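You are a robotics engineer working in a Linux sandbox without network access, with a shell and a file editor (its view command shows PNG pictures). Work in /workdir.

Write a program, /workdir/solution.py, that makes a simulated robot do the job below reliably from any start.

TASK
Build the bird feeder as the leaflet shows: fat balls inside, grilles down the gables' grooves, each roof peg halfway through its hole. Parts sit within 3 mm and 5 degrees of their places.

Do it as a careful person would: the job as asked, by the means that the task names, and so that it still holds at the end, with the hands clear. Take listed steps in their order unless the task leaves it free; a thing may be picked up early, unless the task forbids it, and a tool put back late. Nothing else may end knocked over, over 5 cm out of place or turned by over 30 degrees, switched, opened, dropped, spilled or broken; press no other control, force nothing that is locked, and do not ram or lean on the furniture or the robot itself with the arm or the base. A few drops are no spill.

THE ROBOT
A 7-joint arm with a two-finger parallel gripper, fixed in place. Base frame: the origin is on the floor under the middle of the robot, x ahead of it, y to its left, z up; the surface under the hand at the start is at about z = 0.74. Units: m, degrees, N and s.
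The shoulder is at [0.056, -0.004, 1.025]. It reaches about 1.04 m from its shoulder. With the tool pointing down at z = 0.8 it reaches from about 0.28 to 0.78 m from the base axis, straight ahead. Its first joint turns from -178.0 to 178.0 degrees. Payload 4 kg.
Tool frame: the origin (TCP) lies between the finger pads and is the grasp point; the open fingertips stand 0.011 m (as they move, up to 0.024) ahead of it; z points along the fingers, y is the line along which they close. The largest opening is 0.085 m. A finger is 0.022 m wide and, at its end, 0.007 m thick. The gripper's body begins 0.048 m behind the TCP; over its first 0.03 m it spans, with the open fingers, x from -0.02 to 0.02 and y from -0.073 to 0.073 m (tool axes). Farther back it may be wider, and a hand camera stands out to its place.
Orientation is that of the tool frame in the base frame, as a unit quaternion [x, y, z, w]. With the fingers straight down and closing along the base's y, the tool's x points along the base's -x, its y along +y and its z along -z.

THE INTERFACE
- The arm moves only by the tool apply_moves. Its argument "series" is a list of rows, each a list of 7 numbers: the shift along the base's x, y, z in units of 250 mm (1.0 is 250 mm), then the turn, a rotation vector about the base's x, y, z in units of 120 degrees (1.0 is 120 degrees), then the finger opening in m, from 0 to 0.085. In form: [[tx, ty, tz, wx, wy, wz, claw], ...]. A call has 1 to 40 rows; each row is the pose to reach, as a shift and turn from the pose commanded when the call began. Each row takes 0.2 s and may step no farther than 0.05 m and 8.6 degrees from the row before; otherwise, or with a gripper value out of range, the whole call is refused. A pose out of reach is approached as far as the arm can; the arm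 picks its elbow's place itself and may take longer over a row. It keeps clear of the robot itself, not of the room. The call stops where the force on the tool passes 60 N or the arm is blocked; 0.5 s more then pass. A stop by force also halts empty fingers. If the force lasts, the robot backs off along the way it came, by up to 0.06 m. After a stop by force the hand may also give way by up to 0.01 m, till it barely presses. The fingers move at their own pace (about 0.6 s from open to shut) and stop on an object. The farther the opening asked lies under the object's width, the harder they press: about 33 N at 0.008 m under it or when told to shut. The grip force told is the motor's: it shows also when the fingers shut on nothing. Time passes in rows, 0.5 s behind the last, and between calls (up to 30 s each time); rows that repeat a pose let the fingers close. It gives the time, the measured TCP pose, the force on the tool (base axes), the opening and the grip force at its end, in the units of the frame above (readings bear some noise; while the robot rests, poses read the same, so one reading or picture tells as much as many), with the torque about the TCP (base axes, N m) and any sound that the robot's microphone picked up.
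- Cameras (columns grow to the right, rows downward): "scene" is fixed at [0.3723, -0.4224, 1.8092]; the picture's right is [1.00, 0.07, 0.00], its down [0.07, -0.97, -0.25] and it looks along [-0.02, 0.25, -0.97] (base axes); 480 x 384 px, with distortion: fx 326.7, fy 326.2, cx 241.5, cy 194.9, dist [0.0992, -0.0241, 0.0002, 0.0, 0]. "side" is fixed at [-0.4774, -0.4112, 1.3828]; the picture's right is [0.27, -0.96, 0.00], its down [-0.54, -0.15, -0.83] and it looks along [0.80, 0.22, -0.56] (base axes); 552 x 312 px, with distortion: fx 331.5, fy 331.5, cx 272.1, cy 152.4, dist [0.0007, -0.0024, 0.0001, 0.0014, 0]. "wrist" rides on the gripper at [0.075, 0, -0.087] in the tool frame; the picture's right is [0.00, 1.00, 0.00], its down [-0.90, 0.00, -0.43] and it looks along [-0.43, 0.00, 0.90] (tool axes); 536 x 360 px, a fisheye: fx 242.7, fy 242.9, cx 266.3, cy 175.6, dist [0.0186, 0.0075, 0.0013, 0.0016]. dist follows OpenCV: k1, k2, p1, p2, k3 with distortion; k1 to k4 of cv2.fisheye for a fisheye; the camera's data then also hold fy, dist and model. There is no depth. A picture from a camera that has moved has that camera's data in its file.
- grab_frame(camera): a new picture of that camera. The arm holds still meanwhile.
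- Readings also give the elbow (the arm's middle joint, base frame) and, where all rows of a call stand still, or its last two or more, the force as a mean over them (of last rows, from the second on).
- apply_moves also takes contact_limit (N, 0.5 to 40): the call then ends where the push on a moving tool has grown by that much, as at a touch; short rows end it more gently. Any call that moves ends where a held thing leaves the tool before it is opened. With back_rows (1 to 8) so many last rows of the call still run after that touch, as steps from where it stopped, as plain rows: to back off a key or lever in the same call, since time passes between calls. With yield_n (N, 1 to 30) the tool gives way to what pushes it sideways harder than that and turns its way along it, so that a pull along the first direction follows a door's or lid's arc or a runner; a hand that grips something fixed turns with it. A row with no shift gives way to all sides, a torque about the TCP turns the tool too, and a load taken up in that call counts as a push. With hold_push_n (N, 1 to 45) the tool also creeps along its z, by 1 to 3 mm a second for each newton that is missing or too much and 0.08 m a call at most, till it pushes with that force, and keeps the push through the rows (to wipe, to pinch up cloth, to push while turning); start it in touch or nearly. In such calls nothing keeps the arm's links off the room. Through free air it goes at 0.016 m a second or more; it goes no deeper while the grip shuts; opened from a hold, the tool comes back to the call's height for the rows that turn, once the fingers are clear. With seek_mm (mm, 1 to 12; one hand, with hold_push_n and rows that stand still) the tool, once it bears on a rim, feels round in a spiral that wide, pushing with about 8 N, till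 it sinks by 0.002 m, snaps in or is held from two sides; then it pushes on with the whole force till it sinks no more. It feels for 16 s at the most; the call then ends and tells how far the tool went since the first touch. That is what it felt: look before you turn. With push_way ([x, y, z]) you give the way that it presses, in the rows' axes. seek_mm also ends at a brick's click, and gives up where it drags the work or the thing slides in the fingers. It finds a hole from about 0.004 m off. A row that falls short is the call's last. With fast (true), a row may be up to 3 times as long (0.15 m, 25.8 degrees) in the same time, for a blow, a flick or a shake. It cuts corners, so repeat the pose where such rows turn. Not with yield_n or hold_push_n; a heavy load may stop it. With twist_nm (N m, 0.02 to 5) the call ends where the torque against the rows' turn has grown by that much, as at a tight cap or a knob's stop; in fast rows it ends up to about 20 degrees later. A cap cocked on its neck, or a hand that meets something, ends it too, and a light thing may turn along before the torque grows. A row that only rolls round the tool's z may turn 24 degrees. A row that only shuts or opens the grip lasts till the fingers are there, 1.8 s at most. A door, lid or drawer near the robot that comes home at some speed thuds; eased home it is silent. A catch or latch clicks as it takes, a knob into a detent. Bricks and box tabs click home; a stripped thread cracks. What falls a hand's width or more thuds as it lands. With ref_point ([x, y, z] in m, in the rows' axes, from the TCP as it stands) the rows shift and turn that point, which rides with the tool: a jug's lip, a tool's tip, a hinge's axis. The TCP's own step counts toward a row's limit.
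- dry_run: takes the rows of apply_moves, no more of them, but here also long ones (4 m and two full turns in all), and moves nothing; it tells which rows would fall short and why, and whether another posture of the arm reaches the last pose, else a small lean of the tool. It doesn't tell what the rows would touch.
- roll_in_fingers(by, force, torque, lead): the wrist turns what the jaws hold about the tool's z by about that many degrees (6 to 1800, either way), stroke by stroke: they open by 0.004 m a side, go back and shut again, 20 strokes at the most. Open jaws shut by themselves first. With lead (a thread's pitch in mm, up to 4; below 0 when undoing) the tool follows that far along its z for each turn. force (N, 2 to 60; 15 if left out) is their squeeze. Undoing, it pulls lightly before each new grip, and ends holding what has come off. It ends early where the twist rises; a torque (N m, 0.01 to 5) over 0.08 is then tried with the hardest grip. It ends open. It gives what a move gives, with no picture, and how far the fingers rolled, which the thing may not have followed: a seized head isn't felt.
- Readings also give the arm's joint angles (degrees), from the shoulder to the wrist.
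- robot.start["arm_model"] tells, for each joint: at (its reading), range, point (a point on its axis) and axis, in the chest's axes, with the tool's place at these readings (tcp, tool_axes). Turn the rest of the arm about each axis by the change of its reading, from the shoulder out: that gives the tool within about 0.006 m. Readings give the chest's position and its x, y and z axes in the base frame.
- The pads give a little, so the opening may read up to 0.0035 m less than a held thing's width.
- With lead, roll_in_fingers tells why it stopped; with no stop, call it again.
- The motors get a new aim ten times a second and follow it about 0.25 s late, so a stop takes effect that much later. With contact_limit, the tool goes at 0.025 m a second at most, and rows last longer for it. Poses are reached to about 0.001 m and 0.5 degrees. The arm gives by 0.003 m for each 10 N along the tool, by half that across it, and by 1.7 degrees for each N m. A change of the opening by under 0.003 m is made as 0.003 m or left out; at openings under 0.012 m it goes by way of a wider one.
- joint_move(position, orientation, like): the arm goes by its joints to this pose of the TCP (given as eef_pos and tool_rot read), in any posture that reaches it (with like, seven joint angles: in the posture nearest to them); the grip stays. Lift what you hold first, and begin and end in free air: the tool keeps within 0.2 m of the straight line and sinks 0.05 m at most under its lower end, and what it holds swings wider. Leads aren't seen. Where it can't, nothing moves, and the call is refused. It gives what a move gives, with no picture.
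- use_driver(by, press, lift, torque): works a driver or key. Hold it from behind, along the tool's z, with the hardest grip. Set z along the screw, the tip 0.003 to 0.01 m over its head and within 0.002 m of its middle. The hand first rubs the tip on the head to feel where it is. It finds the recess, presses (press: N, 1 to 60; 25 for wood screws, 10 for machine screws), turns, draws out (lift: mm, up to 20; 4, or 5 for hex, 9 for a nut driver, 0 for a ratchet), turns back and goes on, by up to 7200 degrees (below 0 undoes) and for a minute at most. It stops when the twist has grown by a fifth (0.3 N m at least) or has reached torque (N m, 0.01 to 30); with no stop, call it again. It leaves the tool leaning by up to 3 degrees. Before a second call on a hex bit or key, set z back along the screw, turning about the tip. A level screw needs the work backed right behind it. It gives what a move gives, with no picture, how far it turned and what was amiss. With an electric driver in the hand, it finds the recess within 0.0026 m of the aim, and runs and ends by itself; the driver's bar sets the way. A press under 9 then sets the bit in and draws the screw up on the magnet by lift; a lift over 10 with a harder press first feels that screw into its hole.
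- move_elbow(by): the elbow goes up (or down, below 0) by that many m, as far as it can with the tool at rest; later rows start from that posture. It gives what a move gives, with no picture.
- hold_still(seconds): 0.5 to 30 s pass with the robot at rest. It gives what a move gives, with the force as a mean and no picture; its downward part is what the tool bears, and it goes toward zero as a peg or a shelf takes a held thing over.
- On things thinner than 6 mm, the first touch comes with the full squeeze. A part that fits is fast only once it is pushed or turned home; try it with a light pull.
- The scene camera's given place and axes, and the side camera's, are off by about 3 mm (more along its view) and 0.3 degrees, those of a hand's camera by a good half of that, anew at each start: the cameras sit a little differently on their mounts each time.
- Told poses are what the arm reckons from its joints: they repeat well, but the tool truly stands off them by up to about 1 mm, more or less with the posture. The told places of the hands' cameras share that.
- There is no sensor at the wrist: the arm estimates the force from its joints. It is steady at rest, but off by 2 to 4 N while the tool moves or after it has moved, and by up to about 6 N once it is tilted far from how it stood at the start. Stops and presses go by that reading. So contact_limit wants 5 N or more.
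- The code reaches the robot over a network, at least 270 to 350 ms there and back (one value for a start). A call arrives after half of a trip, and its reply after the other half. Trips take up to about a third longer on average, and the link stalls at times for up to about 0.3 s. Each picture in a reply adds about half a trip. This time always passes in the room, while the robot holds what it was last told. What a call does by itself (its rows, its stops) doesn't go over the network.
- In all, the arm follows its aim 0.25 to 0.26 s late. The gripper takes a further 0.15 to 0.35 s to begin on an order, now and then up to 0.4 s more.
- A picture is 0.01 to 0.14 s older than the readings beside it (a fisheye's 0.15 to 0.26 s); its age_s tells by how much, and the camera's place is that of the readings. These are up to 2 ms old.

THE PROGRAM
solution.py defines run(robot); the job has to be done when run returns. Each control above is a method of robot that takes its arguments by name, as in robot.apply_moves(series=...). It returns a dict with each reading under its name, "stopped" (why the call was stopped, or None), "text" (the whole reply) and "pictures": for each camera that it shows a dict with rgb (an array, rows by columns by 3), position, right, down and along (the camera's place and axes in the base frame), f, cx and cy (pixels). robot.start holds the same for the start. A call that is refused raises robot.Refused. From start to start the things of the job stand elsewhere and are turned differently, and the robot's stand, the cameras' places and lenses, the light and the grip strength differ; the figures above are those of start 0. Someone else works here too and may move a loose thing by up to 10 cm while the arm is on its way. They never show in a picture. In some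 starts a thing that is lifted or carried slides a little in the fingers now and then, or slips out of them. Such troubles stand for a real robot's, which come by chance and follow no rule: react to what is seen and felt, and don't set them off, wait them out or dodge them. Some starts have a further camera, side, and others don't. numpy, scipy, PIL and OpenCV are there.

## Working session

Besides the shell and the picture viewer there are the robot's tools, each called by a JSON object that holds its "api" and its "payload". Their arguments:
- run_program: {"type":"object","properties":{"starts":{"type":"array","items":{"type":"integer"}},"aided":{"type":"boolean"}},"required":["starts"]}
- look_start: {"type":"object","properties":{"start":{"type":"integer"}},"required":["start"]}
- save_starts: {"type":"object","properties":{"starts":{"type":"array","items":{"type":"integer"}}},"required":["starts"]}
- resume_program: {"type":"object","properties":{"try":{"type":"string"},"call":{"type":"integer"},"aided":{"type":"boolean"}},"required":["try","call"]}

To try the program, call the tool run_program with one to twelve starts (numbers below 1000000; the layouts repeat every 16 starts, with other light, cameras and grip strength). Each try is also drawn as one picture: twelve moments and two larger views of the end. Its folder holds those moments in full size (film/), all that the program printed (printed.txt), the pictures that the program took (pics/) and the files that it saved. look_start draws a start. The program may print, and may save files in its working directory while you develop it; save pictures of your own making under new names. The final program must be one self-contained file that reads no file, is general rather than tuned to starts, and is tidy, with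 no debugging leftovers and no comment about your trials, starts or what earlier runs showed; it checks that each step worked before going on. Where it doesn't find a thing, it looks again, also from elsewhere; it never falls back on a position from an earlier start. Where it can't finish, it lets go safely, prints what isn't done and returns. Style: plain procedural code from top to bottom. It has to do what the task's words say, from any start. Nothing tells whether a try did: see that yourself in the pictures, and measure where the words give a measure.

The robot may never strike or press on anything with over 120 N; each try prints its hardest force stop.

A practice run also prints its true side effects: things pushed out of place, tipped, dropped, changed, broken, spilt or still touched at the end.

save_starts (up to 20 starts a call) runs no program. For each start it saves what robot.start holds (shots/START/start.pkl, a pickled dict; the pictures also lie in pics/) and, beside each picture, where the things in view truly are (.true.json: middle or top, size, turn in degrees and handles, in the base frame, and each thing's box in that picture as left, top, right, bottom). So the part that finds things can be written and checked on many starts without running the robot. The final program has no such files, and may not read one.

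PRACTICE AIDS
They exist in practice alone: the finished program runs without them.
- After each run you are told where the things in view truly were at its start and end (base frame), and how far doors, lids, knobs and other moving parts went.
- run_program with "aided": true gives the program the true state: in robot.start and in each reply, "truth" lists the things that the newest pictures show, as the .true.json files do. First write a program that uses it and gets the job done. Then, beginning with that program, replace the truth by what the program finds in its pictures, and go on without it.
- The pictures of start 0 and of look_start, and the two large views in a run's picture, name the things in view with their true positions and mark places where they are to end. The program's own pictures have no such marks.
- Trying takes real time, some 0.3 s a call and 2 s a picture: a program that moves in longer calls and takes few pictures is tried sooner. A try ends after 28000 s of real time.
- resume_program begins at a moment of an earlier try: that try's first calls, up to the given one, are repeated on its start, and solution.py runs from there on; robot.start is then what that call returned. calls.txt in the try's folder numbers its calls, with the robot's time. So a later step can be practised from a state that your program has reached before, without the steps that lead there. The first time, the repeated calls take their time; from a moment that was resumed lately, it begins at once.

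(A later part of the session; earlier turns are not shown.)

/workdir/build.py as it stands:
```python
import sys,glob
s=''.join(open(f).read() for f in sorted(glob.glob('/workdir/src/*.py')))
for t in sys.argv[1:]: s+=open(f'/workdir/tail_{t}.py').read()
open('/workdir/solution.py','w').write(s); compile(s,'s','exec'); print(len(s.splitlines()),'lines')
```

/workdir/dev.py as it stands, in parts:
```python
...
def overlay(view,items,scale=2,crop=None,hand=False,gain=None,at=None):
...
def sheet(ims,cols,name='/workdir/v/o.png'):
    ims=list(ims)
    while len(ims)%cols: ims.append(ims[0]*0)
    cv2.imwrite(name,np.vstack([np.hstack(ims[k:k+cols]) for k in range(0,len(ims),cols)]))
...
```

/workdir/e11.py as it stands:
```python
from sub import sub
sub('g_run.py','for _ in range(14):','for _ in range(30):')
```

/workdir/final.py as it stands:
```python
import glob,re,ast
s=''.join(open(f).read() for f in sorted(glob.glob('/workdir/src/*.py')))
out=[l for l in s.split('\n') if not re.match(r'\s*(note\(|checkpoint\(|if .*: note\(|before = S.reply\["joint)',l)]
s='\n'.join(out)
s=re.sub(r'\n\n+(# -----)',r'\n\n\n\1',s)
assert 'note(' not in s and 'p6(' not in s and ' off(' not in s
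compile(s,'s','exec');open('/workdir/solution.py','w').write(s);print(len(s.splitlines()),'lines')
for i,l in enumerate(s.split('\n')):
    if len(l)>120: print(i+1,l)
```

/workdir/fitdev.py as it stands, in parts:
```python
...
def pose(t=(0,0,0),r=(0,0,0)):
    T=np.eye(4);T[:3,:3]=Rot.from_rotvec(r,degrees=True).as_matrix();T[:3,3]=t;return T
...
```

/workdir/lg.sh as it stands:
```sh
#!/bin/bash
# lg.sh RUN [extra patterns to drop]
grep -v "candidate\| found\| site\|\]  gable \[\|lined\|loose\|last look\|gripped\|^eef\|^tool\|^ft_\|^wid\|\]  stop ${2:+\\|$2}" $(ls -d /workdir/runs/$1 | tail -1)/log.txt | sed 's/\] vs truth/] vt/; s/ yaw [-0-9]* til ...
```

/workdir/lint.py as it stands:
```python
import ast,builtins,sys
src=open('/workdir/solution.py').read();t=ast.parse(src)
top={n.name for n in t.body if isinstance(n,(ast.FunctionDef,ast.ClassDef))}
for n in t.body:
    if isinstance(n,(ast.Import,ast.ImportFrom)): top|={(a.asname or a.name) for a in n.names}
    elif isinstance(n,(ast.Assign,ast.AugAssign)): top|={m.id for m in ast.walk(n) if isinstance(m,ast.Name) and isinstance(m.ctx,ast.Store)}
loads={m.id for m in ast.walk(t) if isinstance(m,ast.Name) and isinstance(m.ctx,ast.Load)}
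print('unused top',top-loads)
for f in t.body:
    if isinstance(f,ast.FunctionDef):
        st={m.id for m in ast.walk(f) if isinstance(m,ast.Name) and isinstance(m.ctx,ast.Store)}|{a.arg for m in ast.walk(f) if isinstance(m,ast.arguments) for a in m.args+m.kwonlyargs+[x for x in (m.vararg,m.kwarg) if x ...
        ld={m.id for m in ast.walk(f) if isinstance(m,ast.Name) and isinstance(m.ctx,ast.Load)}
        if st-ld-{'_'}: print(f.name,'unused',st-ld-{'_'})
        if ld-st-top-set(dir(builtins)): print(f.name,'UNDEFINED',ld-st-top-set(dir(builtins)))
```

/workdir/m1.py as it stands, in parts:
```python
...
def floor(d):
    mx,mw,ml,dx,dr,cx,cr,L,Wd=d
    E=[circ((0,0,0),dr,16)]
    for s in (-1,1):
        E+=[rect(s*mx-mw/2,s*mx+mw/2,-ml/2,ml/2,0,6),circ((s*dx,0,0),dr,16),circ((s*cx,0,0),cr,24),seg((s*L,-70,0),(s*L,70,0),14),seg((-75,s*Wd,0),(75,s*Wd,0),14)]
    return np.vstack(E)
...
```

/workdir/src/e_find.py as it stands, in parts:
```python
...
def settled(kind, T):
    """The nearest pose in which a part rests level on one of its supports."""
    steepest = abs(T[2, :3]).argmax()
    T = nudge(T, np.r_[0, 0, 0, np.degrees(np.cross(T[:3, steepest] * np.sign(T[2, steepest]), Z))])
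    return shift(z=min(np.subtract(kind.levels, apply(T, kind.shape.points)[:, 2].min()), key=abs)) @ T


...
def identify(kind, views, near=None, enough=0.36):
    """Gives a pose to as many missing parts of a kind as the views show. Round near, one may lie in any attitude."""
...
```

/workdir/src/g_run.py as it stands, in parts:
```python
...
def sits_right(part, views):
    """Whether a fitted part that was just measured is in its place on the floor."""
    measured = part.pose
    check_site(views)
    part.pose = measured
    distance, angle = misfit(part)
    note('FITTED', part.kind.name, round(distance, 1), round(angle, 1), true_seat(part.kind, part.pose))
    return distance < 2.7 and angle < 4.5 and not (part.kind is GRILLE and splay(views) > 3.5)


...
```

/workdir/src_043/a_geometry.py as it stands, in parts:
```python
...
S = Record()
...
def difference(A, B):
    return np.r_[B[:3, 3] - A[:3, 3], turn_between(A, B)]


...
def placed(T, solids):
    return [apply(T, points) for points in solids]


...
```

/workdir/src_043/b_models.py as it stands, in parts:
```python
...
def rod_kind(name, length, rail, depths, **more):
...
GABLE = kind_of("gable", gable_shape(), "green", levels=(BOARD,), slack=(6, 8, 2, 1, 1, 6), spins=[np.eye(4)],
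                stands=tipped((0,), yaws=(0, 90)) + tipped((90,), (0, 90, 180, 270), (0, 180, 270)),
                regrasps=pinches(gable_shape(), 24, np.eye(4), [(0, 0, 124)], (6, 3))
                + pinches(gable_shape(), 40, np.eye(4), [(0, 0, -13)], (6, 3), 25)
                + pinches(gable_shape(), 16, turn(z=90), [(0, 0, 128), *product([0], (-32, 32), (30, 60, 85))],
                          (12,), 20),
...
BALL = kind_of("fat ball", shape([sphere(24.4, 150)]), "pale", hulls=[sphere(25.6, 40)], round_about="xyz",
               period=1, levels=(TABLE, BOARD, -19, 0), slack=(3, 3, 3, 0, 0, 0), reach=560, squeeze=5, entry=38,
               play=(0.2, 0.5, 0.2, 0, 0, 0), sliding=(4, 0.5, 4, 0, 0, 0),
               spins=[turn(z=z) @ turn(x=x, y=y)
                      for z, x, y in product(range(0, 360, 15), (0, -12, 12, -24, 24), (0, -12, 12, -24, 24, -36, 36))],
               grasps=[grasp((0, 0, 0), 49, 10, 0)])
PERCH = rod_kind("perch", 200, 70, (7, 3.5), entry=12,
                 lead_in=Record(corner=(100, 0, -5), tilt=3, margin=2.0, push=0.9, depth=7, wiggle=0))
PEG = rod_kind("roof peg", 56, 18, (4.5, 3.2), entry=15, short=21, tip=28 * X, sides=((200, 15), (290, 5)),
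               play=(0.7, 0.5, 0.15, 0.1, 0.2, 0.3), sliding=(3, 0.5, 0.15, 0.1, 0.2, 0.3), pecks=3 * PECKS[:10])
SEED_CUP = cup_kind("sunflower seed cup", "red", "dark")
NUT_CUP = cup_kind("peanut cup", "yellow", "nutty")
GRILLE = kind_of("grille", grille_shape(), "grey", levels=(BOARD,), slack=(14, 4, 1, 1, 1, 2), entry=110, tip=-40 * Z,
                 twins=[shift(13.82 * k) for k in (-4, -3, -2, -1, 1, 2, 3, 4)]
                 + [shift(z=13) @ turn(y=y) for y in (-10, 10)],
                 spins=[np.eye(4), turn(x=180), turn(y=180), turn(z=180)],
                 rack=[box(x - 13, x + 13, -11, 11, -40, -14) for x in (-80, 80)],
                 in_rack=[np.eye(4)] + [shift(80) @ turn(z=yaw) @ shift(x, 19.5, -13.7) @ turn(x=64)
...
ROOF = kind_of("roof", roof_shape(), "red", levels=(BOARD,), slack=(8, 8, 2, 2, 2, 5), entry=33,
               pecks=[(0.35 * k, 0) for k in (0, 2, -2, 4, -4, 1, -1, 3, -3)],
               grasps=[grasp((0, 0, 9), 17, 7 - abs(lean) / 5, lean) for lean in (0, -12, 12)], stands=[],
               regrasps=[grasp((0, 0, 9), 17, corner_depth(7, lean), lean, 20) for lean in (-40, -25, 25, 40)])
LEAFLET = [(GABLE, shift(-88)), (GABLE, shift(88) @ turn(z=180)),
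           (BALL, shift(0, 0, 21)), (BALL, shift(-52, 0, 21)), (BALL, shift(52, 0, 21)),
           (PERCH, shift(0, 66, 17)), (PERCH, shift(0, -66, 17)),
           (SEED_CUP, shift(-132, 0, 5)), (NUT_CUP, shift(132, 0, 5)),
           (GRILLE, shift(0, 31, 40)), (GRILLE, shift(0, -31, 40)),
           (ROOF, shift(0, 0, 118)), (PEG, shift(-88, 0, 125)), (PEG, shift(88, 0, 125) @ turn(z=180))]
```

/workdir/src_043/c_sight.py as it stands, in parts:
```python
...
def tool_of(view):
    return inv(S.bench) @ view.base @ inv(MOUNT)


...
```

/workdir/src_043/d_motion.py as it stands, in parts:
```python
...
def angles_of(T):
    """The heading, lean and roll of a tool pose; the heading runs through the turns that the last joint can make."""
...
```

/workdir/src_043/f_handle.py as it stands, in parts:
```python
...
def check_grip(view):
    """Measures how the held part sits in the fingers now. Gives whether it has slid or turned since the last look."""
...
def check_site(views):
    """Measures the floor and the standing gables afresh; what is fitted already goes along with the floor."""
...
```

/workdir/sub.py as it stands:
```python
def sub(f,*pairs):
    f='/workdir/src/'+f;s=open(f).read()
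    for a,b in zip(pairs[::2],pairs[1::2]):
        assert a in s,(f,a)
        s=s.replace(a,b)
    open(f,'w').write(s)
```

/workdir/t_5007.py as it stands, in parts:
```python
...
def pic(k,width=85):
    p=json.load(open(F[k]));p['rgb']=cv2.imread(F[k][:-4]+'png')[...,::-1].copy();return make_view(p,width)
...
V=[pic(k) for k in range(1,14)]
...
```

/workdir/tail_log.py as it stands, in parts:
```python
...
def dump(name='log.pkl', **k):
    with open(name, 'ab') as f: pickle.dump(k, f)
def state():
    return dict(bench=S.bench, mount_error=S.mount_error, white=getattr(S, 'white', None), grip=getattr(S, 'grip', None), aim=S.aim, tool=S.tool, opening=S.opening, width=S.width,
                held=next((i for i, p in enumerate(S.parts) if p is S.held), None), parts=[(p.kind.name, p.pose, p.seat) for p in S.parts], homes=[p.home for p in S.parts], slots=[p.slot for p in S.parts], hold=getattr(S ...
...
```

```bash
cd /workdir && sed -n 104,124p src/b_models.py; sed -n 1,12p t_5007.py > t_5007d.py && cat >> t_5007d.py <<'E'
for p,(k,seat) in list(zip(S.parts[1:],LEAFLET))[:5]: p.seat=seat;p.pose=S.floor.pose@seat
holding=lambda:True
ims=[]
for n,ks in ((6,(108,109,110)),(7,(116,117,118,119,120))):
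    S.held=S.parts[n];S.grip=S.grip_taken=inv(PERCH.grasps[0].tool)
    for k in ks:
        v=pic(k,10);S.tool=tool_of(v);print(k,p6(S.tool)[:3],angles_of(S.tool));nom=S.tool@inv(PERCH.grasps[0].tool)
        print(check_grip(v),difference(inv(PERCH.grasps[0].tool),S.grip), 'perch',p6(S.tool@S.grip))
        ims.append(overlay(v,[(PERCH,S.tool@S.grip)],3)[:700,690:930])
        if k in (108,116,117): ims.append(overlay(v,[(PERCH,nom)],3)[:700,690:930])
sheet(ims,len(ims))
E
python t_5007d.py
```

```text
def kind_of(name, form, colour, **more):
    """What is known of a kind of part.

    Finding: rests, period and levels are how it may lie; slack is how far a first guess may be off; twins are poses
    that look nearly the same.
    Handling: spins are turns that leave it the same; entry is how far before its seat it first meets its neighbours;
    pecks are the offsets at which it is tried there; rack is what holds it on the board. To be taken anew it is
    moved by one of its grasps or regrasps, and set down in_rack or on a free spot in one of its stands."""
    kind = Record(name=name, shape=form, colour=colour, hulls=form.solids, rests=[np.eye(4)], period=180,
                  levels=(TABLE, BOARD, 0), twins=[], filling=None, round_about="", spins=[np.eye(4), turn(z=180)],
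                  reach=420, rack=[], squeeze=9, gape=16, tip=np.zeros(3), lead_in=None, short=0, pecks=PECKS,
                  regrasps=[], in_rack=[np.eye(4)], stands=[np.eye(4)],
                  sides=((180, 15), (300, 5)), play=(1, 0.7, 1, 0.25, 1.2, 0.3), sliding=(4, 0.5, 4, 0.4, 6, 0.4))
    vars(kind).update(more)
    kind.hull_planes = [planes_of(points) for points in kind.hulls]
    return kind


def rod_kind(name, length, rail, depths, **more):
[ 0.34 -0.56 -0.26  0.06 -0.01 -0.14] [-0.07  0.58  2.26 -0.03  0.17 -0.06]
108 [-0.04 64.76 69.64] [179.9   -0.01  -0.  ]
grip [-0.11  0.03  0.09 -0.   -0.36  0.06] 0.64 [ 3.97  0.02 -0.67 -0.17 -2.75 -0.09] 0.64 
False [-0.11  0.03  0.09 -0.   -0.36  0.06] perch [-0.15 64.73 52.11  0.    0.36 -0.15]
109 [-0.1  64.84 51.14] [179.91  -0.01  -0.01]
grip [-0.22  0.01  0.2  -0.   -0.72  0.01] 0.63 [ 4.99  0.02 -1.35  0.21 -3.49 -0.04] 0.66 
False [-0.22  0.01  0.2  -0.   -0.72  0.01] perch [-0.32 64.84 33.49  0.01  0.71 -0.1 ]
110 [ 0.59 65.27 39.3 ] [179.71  -0.73  -0.04]
grip [-0.15 -0.02  0.11  0.   -0.48 -0.01] 0.62 [-4.63  0.08 -2.51  0.47 -4.97 -0.08] 0.66 
False [-0.15 -0.02  0.11  0.   -0.48 -0.01] perch [ 0.66 65.3  21.73  0.04 -0.25 -0.28]
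116 [ -1.41 -67.86  69.31] [179.87   0.2   -0.05]
grip [-0.26  0.14 -0.2  -0.   -0.88 -0.08] 0.47 [ 4.33  0.29 -2.87 -0.37 -9.   -0.11] 0.59 
True [ 4.33  0.29 -2.87 -0.37 -9.   -0.11] perch [  2.88 -68.14  54.71  -0.31   9.2   -0.01]
117 [ -5.55 -67.07  54.19] [179.63  -7.07  -0.42]
grip [-0.1  -0.05  0.75  0.01 -1.26 -0.04] 0.65 [ 3.36  0.    1.13 -0.03 -5.69 -0.08] 0.7 
False [  4.23   0.24  -2.12  -0.36 -10.27  -0.15] perch [  0.53 -67.24  39.5    0.06   3.2   -0.21]
118 [ -5.42 -66.09  37.47] [179.53 -11.59  -0.64]
grip [-0.18 -0.28  0.66  0.03 -1.12 -0.15] 0.3 [ -8.81   0.05   2.87   0.11 -15.42   0.1 ] 0.62 
True [ -4.47   0.34  -0.01  -0.23 -24.42  -0.06] perch [ -6.3  -66.22  19.48   0.45  12.83  -0.29]
119 [ -3.56 -66.56  51.98] [179.56 -25.1   -0.38]
grip [ 0.66 -0.07  0.09  0.02  0.64 -0.04] 0.47 [16.25 -0.15  6.71  0.78 -0.42  0.25] 0.66 
True [ 11.77   0.19   6.7    0.6  -24.84   0.02] perch [ 17.35 -66.77  35.11   0.95  -0.27  -0.25]
120 [-13.62 -67.37  50.78] [179.44 -21.79   1.54]
grip [ 0.94  0.03 -0.36 -0.02  1.17  0.07] 0.66 [ 0.83  0.05  0.46 -0.28  1.5  -0.07] 0.66 
False [ 12.72   0.22   6.35   0.59 -23.67   0.08] perch [  7.01 -68.35  33.42  -0.9    1.88  -0.84]
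```

View /workdir/v/o.png

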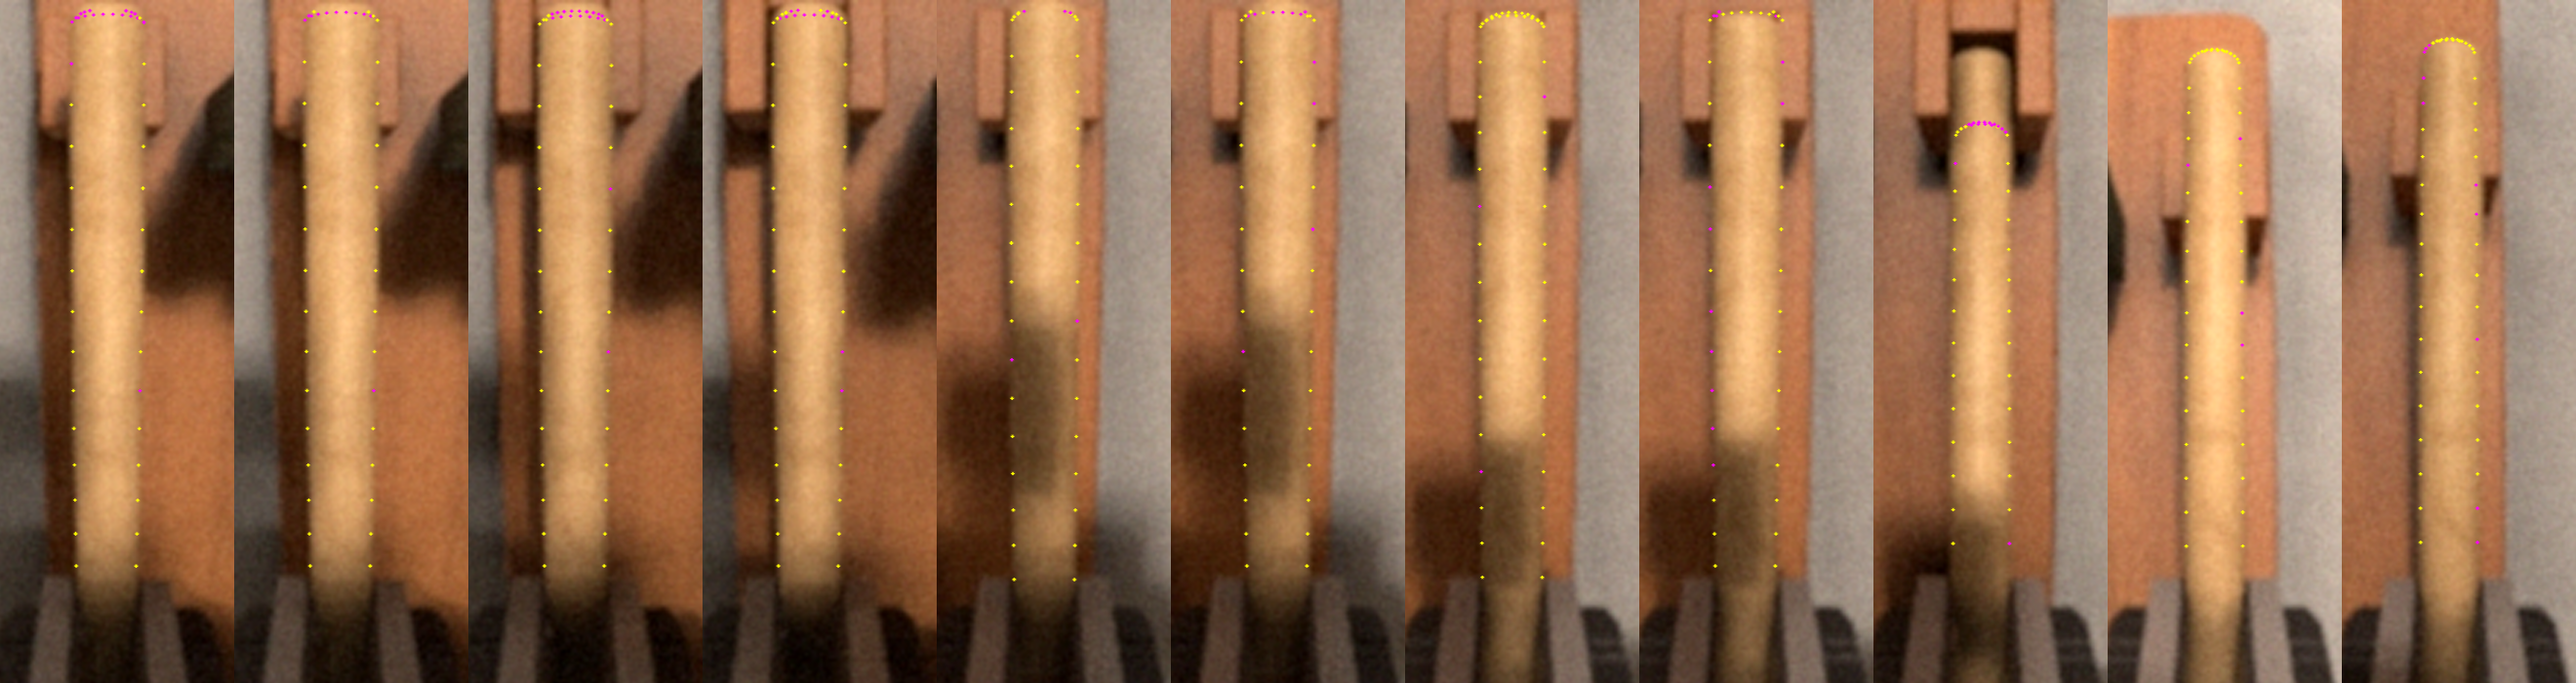

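```bash
cd /workdir && PYTHONPATH=. python - <<'E'
from sub import sub
sub('b_models.py','''    moved by one of its grasps or regrasps, and set down in_rack or on a free spot in one of its stands."""''',
'''    moved by one of its grasps or regrasps, and set down in_rack or on a free spot in one of its stands. Once it is
    fitted it may be askew by so many degrees."""''',
'''                  regrasps=[], in_rack=[np.eye(4)], stands=[np.eye(4)],''',
'''                  regrasps=[], in_rack=[np.eye(4)], stands=[np.eye(4)], askew=4.5,''',
'''PERCH = rod_kind("perch", 200, 70, (7, 3.5), entry=12,''','''PERCH = rod_kind("perch", 200, 70, (7, 3.5), entry=12, askew=0.9,''')
sub('g_run.py','angle < 4.5 and','angle < part.kind.askew and')
E
cat mkresume.py; grep -n "def state" -A16 tail_log.py; grep -n "def checkpoint" -A10 tail_log.py; grep -n "^def run" -A22 tail_log.py; grep -n grab_frame runs/043_start5007/calls.txt | sed -n 118,126p; ls runs/043_start5007/pics/*_wrist.png | head -3
```

```text
"""mkresume.py RUN STEP: writes tail_resume.py, which restores the state before leaflet step STEP"""
import sys,pickle,base64,glob
d=sorted(glob.glob(f'runs/{sys.argv[1]}'))[-1];E=[]
with open(d+'/check.pkl','rb') as f:
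    while True:
        try: E.append(pickle.load(f))
        except EOFError: break
e=[x for x in E if sum(p[2] is not None for p in x['parts'])==int(sys.argv[2])][0]
open('tail_resume.py','w').write(f'''
import base64, sys
def survey():
    e = pickle.loads(base64.b64decode({base64.b64encode(pickle.dumps(e))!r}))
    S.bench, S.mount_error, S.white, S.racks, S.opening = e['bench'], e['mount_error'], e['white'], e['racks'], e['opening']
    for p, (_, P, s) in zip(S.parts, e['parts']): p.pose, p.seat = P, s
    S.floor_measured = e.get('floor_measured', S.floor.pose)
    read(S.robot.hold_still(seconds=0.5)); S.aim = e['aim']; LOG.n = e['call'] + 1
    for p, h in zip(S.parts, e.get('homes') or [None] * 15): p.home = h
    for p, h in zip(S.parts, e.get('slots') or [None] * 15): p.slot = h
    S.unexplored = []
    sys._getframe(1).f_locals['steps'][:] = LEAFLET[{sys.argv[3] if len(sys.argv)>3 else sys.argv[2]}:{sys.argv[4] if len(sys.argv)>4 else 14}]
    if {len(sys.argv)>4}: globals()['doubtful_steps'] = list
''')
print(d,'call',e['call'])
25:def state():
26-    return dict(bench=S.bench, mount_error=S.mount_error, white=getattr(S, 'white', None), grip=getattr(S, 'grip', None), aim=S.aim, tool=S.tool, opening=S.opening, width=S.width,
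27-                held=next((i for i, p in enumerate(S.parts) if p is S.held), None), parts=[(p.kind.name, p.pose, p.seat) for p in S.parts], homes=[p.home for p in S.parts], slots=[p.slot for p in S.parts], hold=getattr(S, 'hold', None), racks=S.racks, floor_measured=getattr(S, 'floor_measured', None))
28-def checkpoint(kind, seat):
29-    note('=====', kind.name, seat[:3, 3], 'call', LOG.n, 'real', round(time.time() - LOG.t0), 'cpu', round(time.process_time()), 'clock', LOG.clock)
30-    dump('check.pkl', call=LOG.n, **state())
31-class Spy:
32-    def __init__(self, robot): self.robot = robot; self.start = robot.start; self.Refused = robot.Refused
33-    def __getattr__(self, name):
34-        def call(**k):
35-            r = getattr(self.robot, name)(**k); LOG.n += 1; LOG.clock = r.get('clock', LOG.clock)
36-            if name == 'grab_frame':
37-                pic = dict(r['pictures'][k['camera']]); pic['rgb'] = cv2.imencode('.png', pic['rgb'])[1]
38-                LOG.last = r.get('truth'); LOG.pics += 1
39-                dump(call=LOG.n, pic=pic, truth=r.get('truth'), **state())
40-            else:
41-                q = r.get('joint angles')
28:def checkpoint(kind, seat):
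29-    note('=====', kind.name, seat[:3, 3], 'call', LOG.n, 'real', round(time.time() - LOG.t0), 'cpu', round(time.process_time()), 'clock', LOG.clock)
30-    dump('check.pkl', call=LOG.n, **state())
31-class Spy:
32-    def __init__(self, robot): self.robot = robot; self.start = robot.start; self.Refused = robot.Refused
33-    def __getattr__(self, name):
34-        def call(**k):
35-            r = getattr(self.robot, name)(**k); LOG.n += 1; LOG.clock = r.get('clock', LOG.clock)
36-            if name == 'grab_frame':
37-                pic = dict(r['pictures'][k['camera']]); pic['rgb'] = cv2.imencode('.png', pic['rgb'])[1]
38-                LOG.last = r.get('truth'); LOG.pics += 1
49:def run(robot):
50-    try: real_run(Spy(robot))
51-    except Exception:
52-        note(traceback.format_exc()); print(traceback.format_exc()[-80:])
53-    note('END real', round(time.time() - LOG.t0), 'cpu', round(time.process_time()), 'clock', LOG.clock)
402:402 800.6 s grab_frame
405:405 805.8 s grab_frame
415:415 818.6 s grab_frame
425:425 836.3 s grab_frame
427:427 841.3 s grab_frame
429:429 844.5 s grab_frame
431:431 849.5 s grab_frame
433:433 854.2 s grab_frame
435:435 859.2 s grab_frame
runs/043_start5007/pics/000_wrist.png
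runs/043_start5007/pics/004_wrist.png
runs/043_start5007/pics/006_wrist.png
```

```bash
cd /workdir && sed -n 1,11p t_5007.py > t_5007e.py && cat >> t_5007e.py <<'E'
def note(*a): pass
for kind in (ROOF, GABLE, GRILLE, PERCH, BALL, PEG, SEED_CUP, NUT_CUP):
    identify(kind,V[:8])
    for p in S.parts:
        if p.kind is kind and p.pose is not None:
            p.slot=settled(kind,p.pose);S.racks+=placed(p.slot,kind.rack)
for p,(k,seat) in list(zip(S.parts[1:],LEAFLET))[:7]: p.seat=seat;p.home=p.slot;p.pose=S.floor.pose@seat
check_site([pic(120,10)])
print([(p.kind.name,p.pose is not None) for p in S.parts])
S.opening=S.width=17;S.aim=S.tool=tool_of(pic(121,17))
import os;os.makedirs('runs/fake5007',exist_ok=True)
pickle.dump(dict(call=424,**state()),open('runs/fake5007/check.pkl','wb'))
E
python t_5007e.py && python mkresume.py fake5007 7 6 7 && python build.py log resume
```

```text
[('floor', True), ('gable', True), ('gable', True), ('fat ball', True), ('fat ball', True), ('fat ball', True), ('perch', True), ('perch', True), ('sunflower seed cup', True), ('peanut cup', False), ('grille', True), ('grille', True), ('roof', True), ('roof peg', True), ('roof peg', True)]
runs/fake5007 call 424
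1867 lines
```

{"api": "resume_program", "payload": {"try": "043_start5007", "call": 424}}

```text
start 5007: the program ran to its end; ended at 919 s after 45 calls; force stops 0; side effects: none; picture: runs/044_start5007/film.png
truly, at the start (base frame, m): green gable middle [0.686, -0.085, 0.832], turned -135.0 degrees; wire grille middle [0.6, -0.036, 0.792], turned -135.0 degrees; short roof peg middle [0.277, -0.211, 0.767], turned -135.0 degrees; long perch middle [0.392, -0.095, 0.767], turned -135.0 degrees; sunflower seed cup middle [0.704, -0.011, 0.767], turned -24.0 degrees; green gable middle [0.636, -0.134, 0.832], turned 45.0 degrees; wire grille middle [0.561, 0.003, 0.792], turned -135.0 degrees; short roof peg middle [0.245, -0.179, 0.767], turned -135.0 degrees; long perch middle [0.361, -0.064, 0.767], turned -135.0 degrees; peanut cup middle [0.742, -0.076, 0.767], turned -113.0 degrees; fat ball middle [0.187, -0.244, 0.781], turned -135.0 degrees; fat ball middle [0.131, -0.301, 0.781], turned -135.0 degrees; fat ball middle [0.035, -0.34, 0.776], turned 111.0 degrees; red feeder roof middle [0.23, -0.442, 0.78], turned -45.0 degrees; feeder floor middle [0.432, -0.255, 0.776], turned -135.0 degrees; joinery board middle [0.393, -0.216, 0.759], turned -135.0 degrees
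truly, at the end (base frame, m): green gable middle [0.374, -0.305, 0.838], turned -136.0 degrees; wire grille middle [0.6, -0.036, 0.792], turned -135.0 degrees; short roof peg middle [0.277, -0.211, 0.767], turned -135.0 degrees; long perch middle [0.483, -0.292, 0.793], turned -137.0 degrees; sunflower seed cup middle [0.704, -0.011, 0.767], turned -24.0 degrees; green gable middle [0.502, -0.184, 0.838], turned 43.0 degrees; wire grille middle [0.562, 0.003, 0.792], turned -135.0 degrees; short roof peg middle [0.245, -0.179, 0.767], turned -135.0 degrees; long perch middle [0.393, -0.195, 0.793], turned -137.0 degrees; peanut cup middle [0.743, -0.076, 0.767], turned -113.0 degrees; fat ball middle [0.438, -0.244, 0.797], turned -77.0 degrees; fat ball middle [0.476, -0.208, 0.797], turned -2.0 degrees; fat ball middle [0.4, -0.28, 0.797], turned -8.0 degrees; red feeder roof middle [0.23, -0.442, 0.78], turned -45.0 degrees; joinery board middle [0.393, -0.216, 0.759], turned -135.0 degrees; feeder floor middle [0.438, -0.244, 0.776], turned -137.0 degrees
The feeder is built.
```

```bash
cd /workdir && grep -E "FITTED|loose|gripped|grip |put|TROUBLE|plan" runs/044_start5007/log.txt | cut -c1-220; for s in 2404 2407 2408; do echo == $s; ./lg.sh 042_start$s | tail -32 | cut -c1-170; done
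```

```text
[429/2]  loose [-14.1 -65.52 22.97 -0.06 -3.28 -0.03] 0.6 plain 0.48
[429/2] FITTED perch 7.3 3.8 
[433/4]  loose [-14.02 -65.55 24.18 0. -2.38 -0.07] 0.69 plain 0.62
[433/4] FITTED perch 2.8 1.4 
[433/4] plan 1.8 [359.44 -0.02 -0.] 26
[439/5] gripped 9.7 31.0 [-0.13 0.42 0.56 0.15 0.09 -0.22]
[442/6] grip [-0.15 0.23 -0.51 -0.01 0.61 0.01] 0.42 [3.27 0.21 -1.12 -0.26 3.66 0.03] 0.45 
[444/7] grip [-0.25 0.19 -1.22 -0.01 -0.05 -0.01] 0.44 [8.2 0.19 -6.56 0.72 -0.56 0.01] 0.5 
[450/7] put 0 8.36 [0.48 -0.67 8.38] [-0.29 -2.12 -0.12] [-2.6, -3.7, 2.7] True False
[458/8] grip [-0.16 0.18 -1.03 -0.01 -0.63 -0.06] 0.41 [6.24 0.21 -7.29 -0.05 -4.82 -0.05] 0.44 
[460/8] put 1 -4.34 [0.48 -0.27 -4.34] [-0.13 0.56 -0.01] [0.6, -0.4, 2.9] False False
[467/10]  loose [-13.7 -69.13 17.96 0.51 -0.01 178.06] 0.68 plain 0.69
[467/10] FITTED perch 0.8 0.1 
== 2404
[365/114] TROUBLE there is no way to grip the grille
[370/114]  elbow [17.3, 37.3, 39.0] [6.2, 34.3, 18.4] [-0.57 -0.82 -0.1 0.11 -0.04 0.01] clock: 902.8 eef_pos: [0.5883, -0.04, 0.9559] tool_rot: [-0.
[379/119] located grille [-174.69 -138.7 -4.55 -112.18 -3.19 4.11] 0.59 0.6 vs truth [1.3 0.5 -0.6] t 67
[379/119] TROUBLE there is no way to grip the grille
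[384/121] located grille [-175.17 -138.26 -3.96 -112.48 -3.53 3.74] 0.62 0.63 vs truth [0.8 1. 0.] t 67
[384/121] TROUBLE there is no way to grip the grille
[389/123] located grille [-175.69 -139.91 -21.19 -90.55 -3.79 3.83] 0.53 0.55 vs truth [0.3 -0.7 -17.2] t 67
[389/123] TROUBLE there is no way to grip the grille
[400/128] located grille [-175.43 -139.77 -21.64 -90.58 -2.83 2.88] 0.52 0.53 vs truth [0.6 -0.5 -17.6] t 67
[400/128] TROUBLE there is no way to grip the grille
[405/130] located grille [-173.85 -144.36 -28.75 -91.97 -2.54 3.02] 0.57 0.57 vs truth [2.1 -5.1 -24.8] t 67
[405/130] TROUBLE there is no way to grip the grille
[405/130] FAILED grille Trouble(Trouble('there is no way to grip the grille'))
[406/130] ===== roof [0. 0. 118.] call 406 real 1192 cpu 232 clock 1003.3
[407/130]  off aim [-1.79 -1.35 0.28 0.09 0.12 -0.] 2.0
[410/132] located roof [296.77 -31.68 13.87 0. -0. 176.64] 0.64 0.61 vs truth [0.8 0.7 -0.1] t 0
[410/132] plan 1.7 [356.64 -0.  0.] 33
[418/133] DROP roof 0 19 [298.44 -31.77 75.3]
[418/133] TROUBLE forced drop
[423/133]  elbow [-45.4, 35.3, 25.4] [-53.5, 34.2, 11.0] [1.44 0.42 -0.9 0.04 0.11 0.12] clock: 1044.2 eef_pos: [0.329, -0.4586, 0.9551] tool_rot: [-
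[428/135]  elbow [-82.8, 40.7, -31.4] [-70.4, 37.2, -6.7] [1.09 0.15 -0.2 0.26 0.02 0.01] clock: 1054.5 eef_pos: [0.2797, -0.5078, 0.9558] tool_rot: [
[433/137]  elbow [-56.2, 43.7, 30.7] [-59.3, 42.6, 23.8] [0.91 0.08 0.04 -0.09 0.24 0.32] clock: 1073.0 eef_pos: [0.3014, -0.4859, 0.9331] tool_rot: [
[434/138] located roof [297.98 -31.4 13.54 -0. -0. 176.49] 0.64 0.62 vs truth [1.3 0.3 -0.5] t 0
[434/138] plan 1.7 [356.49 0.  0.] 33
[436/138]  off aim [1.74 0.76 -0.96 0.16 -0.2 0.19] 2.0
[443/140] grip [0.17 -0.07 -0.2 -0.12 0.18 -0.04] 0.55 [0.16 -0.13 -0.21 -0.17 0.19 -0.01] 0.55 vs truth [-0.1 0.1 0.2] t 0
[445/141] grip [0.19 -0.1 -0.24 -0.14 0.23 -0.03] 0.58 [0.22 -0.14 -0.27 -0.18 0.3 -0.01] 0.58 vs truth [-0.3 0.4 0.3] t 0
[452/142] grip [0.18 0.06 -0.65 -0.16 -0.09 -0.11] 0.53 [0.21 0.13 -1.71 -0. -0.59 -0.17] 0.53 vs truth [0.3 0.4 0.8] t 0
[454/142] put 0 0.63 [-0.23 -0.29 0.62] [0.17 0.09 -0.24] [-0.6, 0.2, -0.2] False False
[461/144] located roof [-1.81 -2.2 117.25 0.13 -0.06 -0.33] 0.56 0.54 vs truth [-0.2 0.3 -0.7] t 0
[461/144] FITTED roof 0.7 0.1 TRUE [-1.6 -2.5 118.] t 0 floor [-2.3 -1.8 0.]
[463/144] END real 1292 cpu 244 clock 1128.4
== 2407
[740/272]  elbow [-65.7, 10.0, -45.3] [-65.8, 10.2, -45.3] [0.03 -0.63 0. 0.12 0.19 -0.16] clock: 1751.0 eef_pos: [0.3361, -0.1325, 0.956] tool_rot: [
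[746/274]  elbow [-24.7, 38.0, -32.3] [-7.4, 33.8, -1.2] [-0.73 -0.42 0.56 0.12 -0.17 0.16] clock: 1763.0 eef_pos: [0.6178, -0.098, 0.9476] tool_rot: 
[754/278] located roof [143.13 -14.01 14.05 112.05 -69.87 -34.71] 0.55 0.54 vs truth [-37.8 -27.5 -46.] t 52
[754/278] TROUBLE there is no way to grip the roof
[759/280] located roof [146.68 -20.73 14.85 111.94 -69.87 -34.49] 0.52 0.58 vs truth [-34.3 -34.2 -45.1] t 52
[759/280] TROUBLE there is no way to grip the roof
[764/282] located roof [140.04 -5.87 17.25 111.61 -69.86 -34.74] 0.6 0.6 vs truth [-40.9 -19.3 -42.7] t 52
[764/282] TROUBLE there is no way to grip the roof
[780/288]  elbow [-46.2, 10.4, -27.8] [-46.2, 10.4, -27.8] [-0.61 -0.49 0.03 0.17 0.07 -0.18] clock: 1853.2 eef_pos: [0.447, -0.1368, 0.9325] tool_rot
[798/296]  elbow [-58.1, 8.7, -36.5] [-58.2, 8.9, -36.5] [-1.1 -0.63 0. 0.06 0.1 -0.02] clock: 1899.5 eef_pos: [0.3369, -0.1317, 0.956] tool_rot: [0
[804/298]  elbow [-22.8, 36.9, -28.4] [-20.0, 35.9, -23.2] [-0.73 -0.98 0.36 0.18 0.01 -0.18] clock: 1910.7 eef_pos: [0.6174, -0.0976, 0.9474] tool_ro
[812/301]  elbow [-82.5, 34.6, -30.2] [-79.2, 33.5, -24.3] [-0.6 -0.04 0.54 0.32 -0. -0.05] clock: 1941.1 eef_pos: [0.2527, -0.4565, 0.9636] tool_rot:
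[813/302] located roof [143.28 -14.25 14.95 111.77 -69.64 -34.82] 0.55 0.51 vs truth [-37.7 -27.7 -45.] t 52
[813/302] TROUBLE there is no way to grip the roof
[816/302]  elbow [-80.3, 34.6, -28.2] [-73.8, 32.7, -16.8] [-0.62 -0.41 0.27 0.29 0.13 -0.04] clock: 1945.6 eef_pos: [0.2608, -0.4585, 0.9523] tool_ro
[819/304] located roof [146.56 -20.49 15.27 111.85 -69.81 -34.3] 0.52 0.58 vs truth [-34.4 -33.9 -44.7] t 52
[819/304] TROUBLE there is no way to grip the roof
[824/306] located roof [139.89 -5.15 17.07 111.73 -69.72 -35.3] 0.62 0.59 vs truth [-41.1 -18.6 -42.9] t 52
[824/306] TROUBLE there is no way to grip the roof
[831/308]  elbow [-81.6, 35.6, -26.2] [-76.3, 34.1, -16.7] [-0.43 -0.48 0.4 0.13 0.32 0.15] clock: 1975.6 eef_pos: [0.2691, -0.4779, 0.9564] tool_rot:
[851/318] located roof [161.43 39. 35.5 131.95 -99.93 -38.8] 0.2 0.32 vs truth [-19.5 25.5 -24.5] t 52
[851/318] TROUBLE the roof isn't where it was
[854/318]  elbow [-43.7, 36.4, 27.9] [-51.8, 35.2, 13.0] [-0.29 -0.11 0.1 0.06 -0.15 0.05] clock: 2036.1 eef_pos: [0.337, -0.4627, 0.9561] tool_rot: [
[859/320]  elbow [-81.2, 41.5, -30.0] [-78.5, 40.4, -24.3] [-0.71 -0.23 0.2 0.04 0.11 0.15] clock: 2045.8 eef_pos: [0.2877, -0.5118, 0.9562] tool_rot:
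[869/324]  elbow [-46.7, 10.5, -28.3] [-46.6, 10.5, -28.2] [-0.18 -0.49 0.23 0.23 0.18 -0.4] clock: 2071.9 eef_pos: [0.4467, -0.1371, 0.9327] tool_rot
[887/332]  elbow [-59.2, 8.7, -37.4] [-59.3, 8.9, -37.3] [-0.39 -0.2 -0.1 0.25 0.39 -0.02] clock: 2118.2 eef_pos: [0.3367, -0.1325, 0.9559] tool_rot: 
[893/334]  elbow [-23.4, 37.1, -29.3] [-20.4, 36.0, -23.8] [-0.09 -0.91 -0.24 0.14 0.12 -0.17] clock: 2129.6 eef_pos: [0.617, -0.0981, 0.9468] tool_ro
[900/337]  elbow [-83.2, 38.7, -33.2] [-70.8, 35.1, -8.9] [-0.49 -0.31 -0.26 0.3 -0.03 -0.15] clock: 2159.2 eef_pos: [0.2565, -0.4974, 0.9777] tool_ro
[901/338] located roof [187.73 17.3 55.45 32.96 52.45 106.55] 0.7 0.68 vs truth [6.8 3.8 -4.5] t 52
[901/338] TROUBLE there is no way to grip the roof
[901/338] FAILED roof Trouble(Trouble('there is no way to grip the roof'))
[904/338] END real 1974 cpu 477 clock 2164.9
== 2408
[420/128] located roof [231.57 71.44 -4.52 -22.57 -175.17 10.53] 0.64 0.66 vs truth [2.1 -2.1 -20.5] t 173
[420/128] TROUBLE there is no way to grip the roof
[431/133] located roof [236.08 69.85 -4.85 -22.6 -175.08 12.29] 0.62 0.57 vs truth [6.6 -3.7 -20.8] t 173
[431/133] TROUBLE there is no way to grip the roof
[436/135] located roof [226.36 72.73 -4.71 -22.55 -175.58 11.08] 0.61 0.59 vs truth [-3.1 -0.8 -20.7] t 173
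[436/135] TROUBLE there is no way to grip the roof
[441/137] located roof [231.33 71.5 -4.74 -22.64 -175.26 10.36] 0.65 0.66 vs truth [1.9 -2.1 -20.7] t 173
[441/137] TROUBLE there is no way to grip the roof
[452/142] located roof [235.87 70.01 -4.89 -22.54 -174.91 12.75] 0.62 0.57 vs truth [6.4 -3.5 -20.9] t 173
[452/142] TROUBLE there is no way to grip the roof
[457/144] located roof [226.4 72.67 -4.69 -22.54 -175.49 11.28] 0.62 0.6 vs truth [-3.1 -0.9 -20.7] t 173
[457/144] TROUBLE there is no way to grip the roof
[462/146] located roof [231.33 71.63 -4.46 -22.61 -175.22 10.18] 0.65 0.67 vs truth [1.9 -1.9 -20.5] t 173
[462/146] TROUBLE there is no way to grip the roof
[473/151] located roof [235.74 69.78 -4.88 169.89 -21.91 -4.54] 0.64 0.59 vs truth [6.3 -3.8 -20.9] t 173
[473/151] TROUBLE there is no way to grip the roof
[478/153] located roof [226.42 72.59 -4.91 171.19 -21.97 -4.2] 0.61 0.6 vs truth [-3.1 -1. -20.9] t 173
[478/153] TROUBLE there is no way to grip the roof
[483/155] located roof [231.49 71.53 -4.78 171.97 -22.2 -4.57] 0.66 0.67 vs truth [2. -2. -20.8] t 173
[483/155] TROUBLE there is no way to grip the roof
[494/160] located roof [236.01 69.61 -5.03 -22.53 -174.88 14.17] 0.63 0.57 vs truth [6.5 -3.9 -21.] t 173
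[494/160] TROUBLE there is no way to grip the roof
[499/162] located roof [226.45 72.57 -4.98 -22.54 -175.46 11.44] 0.62 0.6 vs truth [-3. -1. -21.] t 173
[499/162] TROUBLE there is no way to grip the roof
[504/164] located roof [231.41 71.7 -4.65 -22.57 -175.22 10.25] 0.66 0.67 vs truth [1.9 -1.9 -20.7] t 173
[504/164] TROUBLE there is no way to grip the roof
[515/169] located roof [236.34 70.13 -5.02 -22.62 -175.22 11.7] 0.62 0.57 vs truth [6.9 -3.4 -21.] t 173
[515/169] TROUBLE there is no way to grip the roof
[520/171] located roof [226.49 72.74 -4.95 -22.51 -175.82 10.18] 0.62 0.6 vs truth [-3. -0.8 -20.9] t 173
[520/171] TROUBLE there is no way to grip the roof
[520/171] FAILED roof Trouble(Trouble('there is no way to grip the roof'))
[523/171] END real 1316 cpu 209 clock 1216.9
```

```bash
cd /workdir && python final.py && python lint.py; cp solution.py solution_045.py; cp -r src src_045; diff solution_043.py solution_045.py; awk 'length>120' solution.py | wc -l
```

```text
1766 lines
unused top {'run'}
257c257,258
<     moved by one of its grasps or regrasps, and set down in_rack or on a free spot in one of its stands."""
---
>     moved by one of its grasps or regrasps, and set down in_rack or on a free spot in one of its stands. Once it is
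>     fitted it may be askew by so many degrees."""
261c262
<                   regrasps=[], in_rack=[np.eye(4)], stands=[np.eye(4)],
---
>                   regrasps=[], in_rack=[np.eye(4)], stands=[np.eye(4)], askew=4.5,
315c316
< PERCH = rod_kind("perch", 200, 70, (7, 3.5), entry=12,
---
> PERCH = rod_kind("perch", 200, 70, (7, 3.5), entry=12, askew=0.9,
1139,1140c1140,1142
< def locate(part, expected=None):
<     """Measures a part from two sides. It counts as level, or as expected, unless it clearly isn't."""
---
> def locate(part, expected=None, earlier=()):
>     """Measures a part from two sides and in any earlier views. It counts as level, or as expected, unless it clearly
>     isn't. A seated ball lies in the gables' shade, so less of its outline has to show."""
1145c1147
<     views = [look_at(middle_of(part), distance, *side, blockers=others) for side in sides]
---
>     views = list(earlier) + [look_at(middle_of(part), distance, *side, blockers=others) for side in sides]
1155c1157,1158
<     if support < 0.38 or 0 < latest < 0.25 or overlap(kind, pose, alike) > 0.2:
---
>     needed = 0.24 if kind is BALL and part.seat is not None else 0.38
>     if support < needed or 0 < latest < 0.66 * needed or overlap(kind, pose, alike) > 0.2:
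1634c1637
<     return distance < 2.7 and angle < 4.5 and not (part.kind is GRILLE and splay(views) > 3.5)
---
>     return distance < 2.7 and angle < part.kind.askew and not (part.kind is GRILLE and splay(views) > 3.5)
1673,1674c1676,1677
<     if part.seat is not None and part.looks == 1:
<         return False
---
>     if part.seat is not None and sits_right(part, locate(part, seat_pose(kind, seat), views)):
>         return True
0
```

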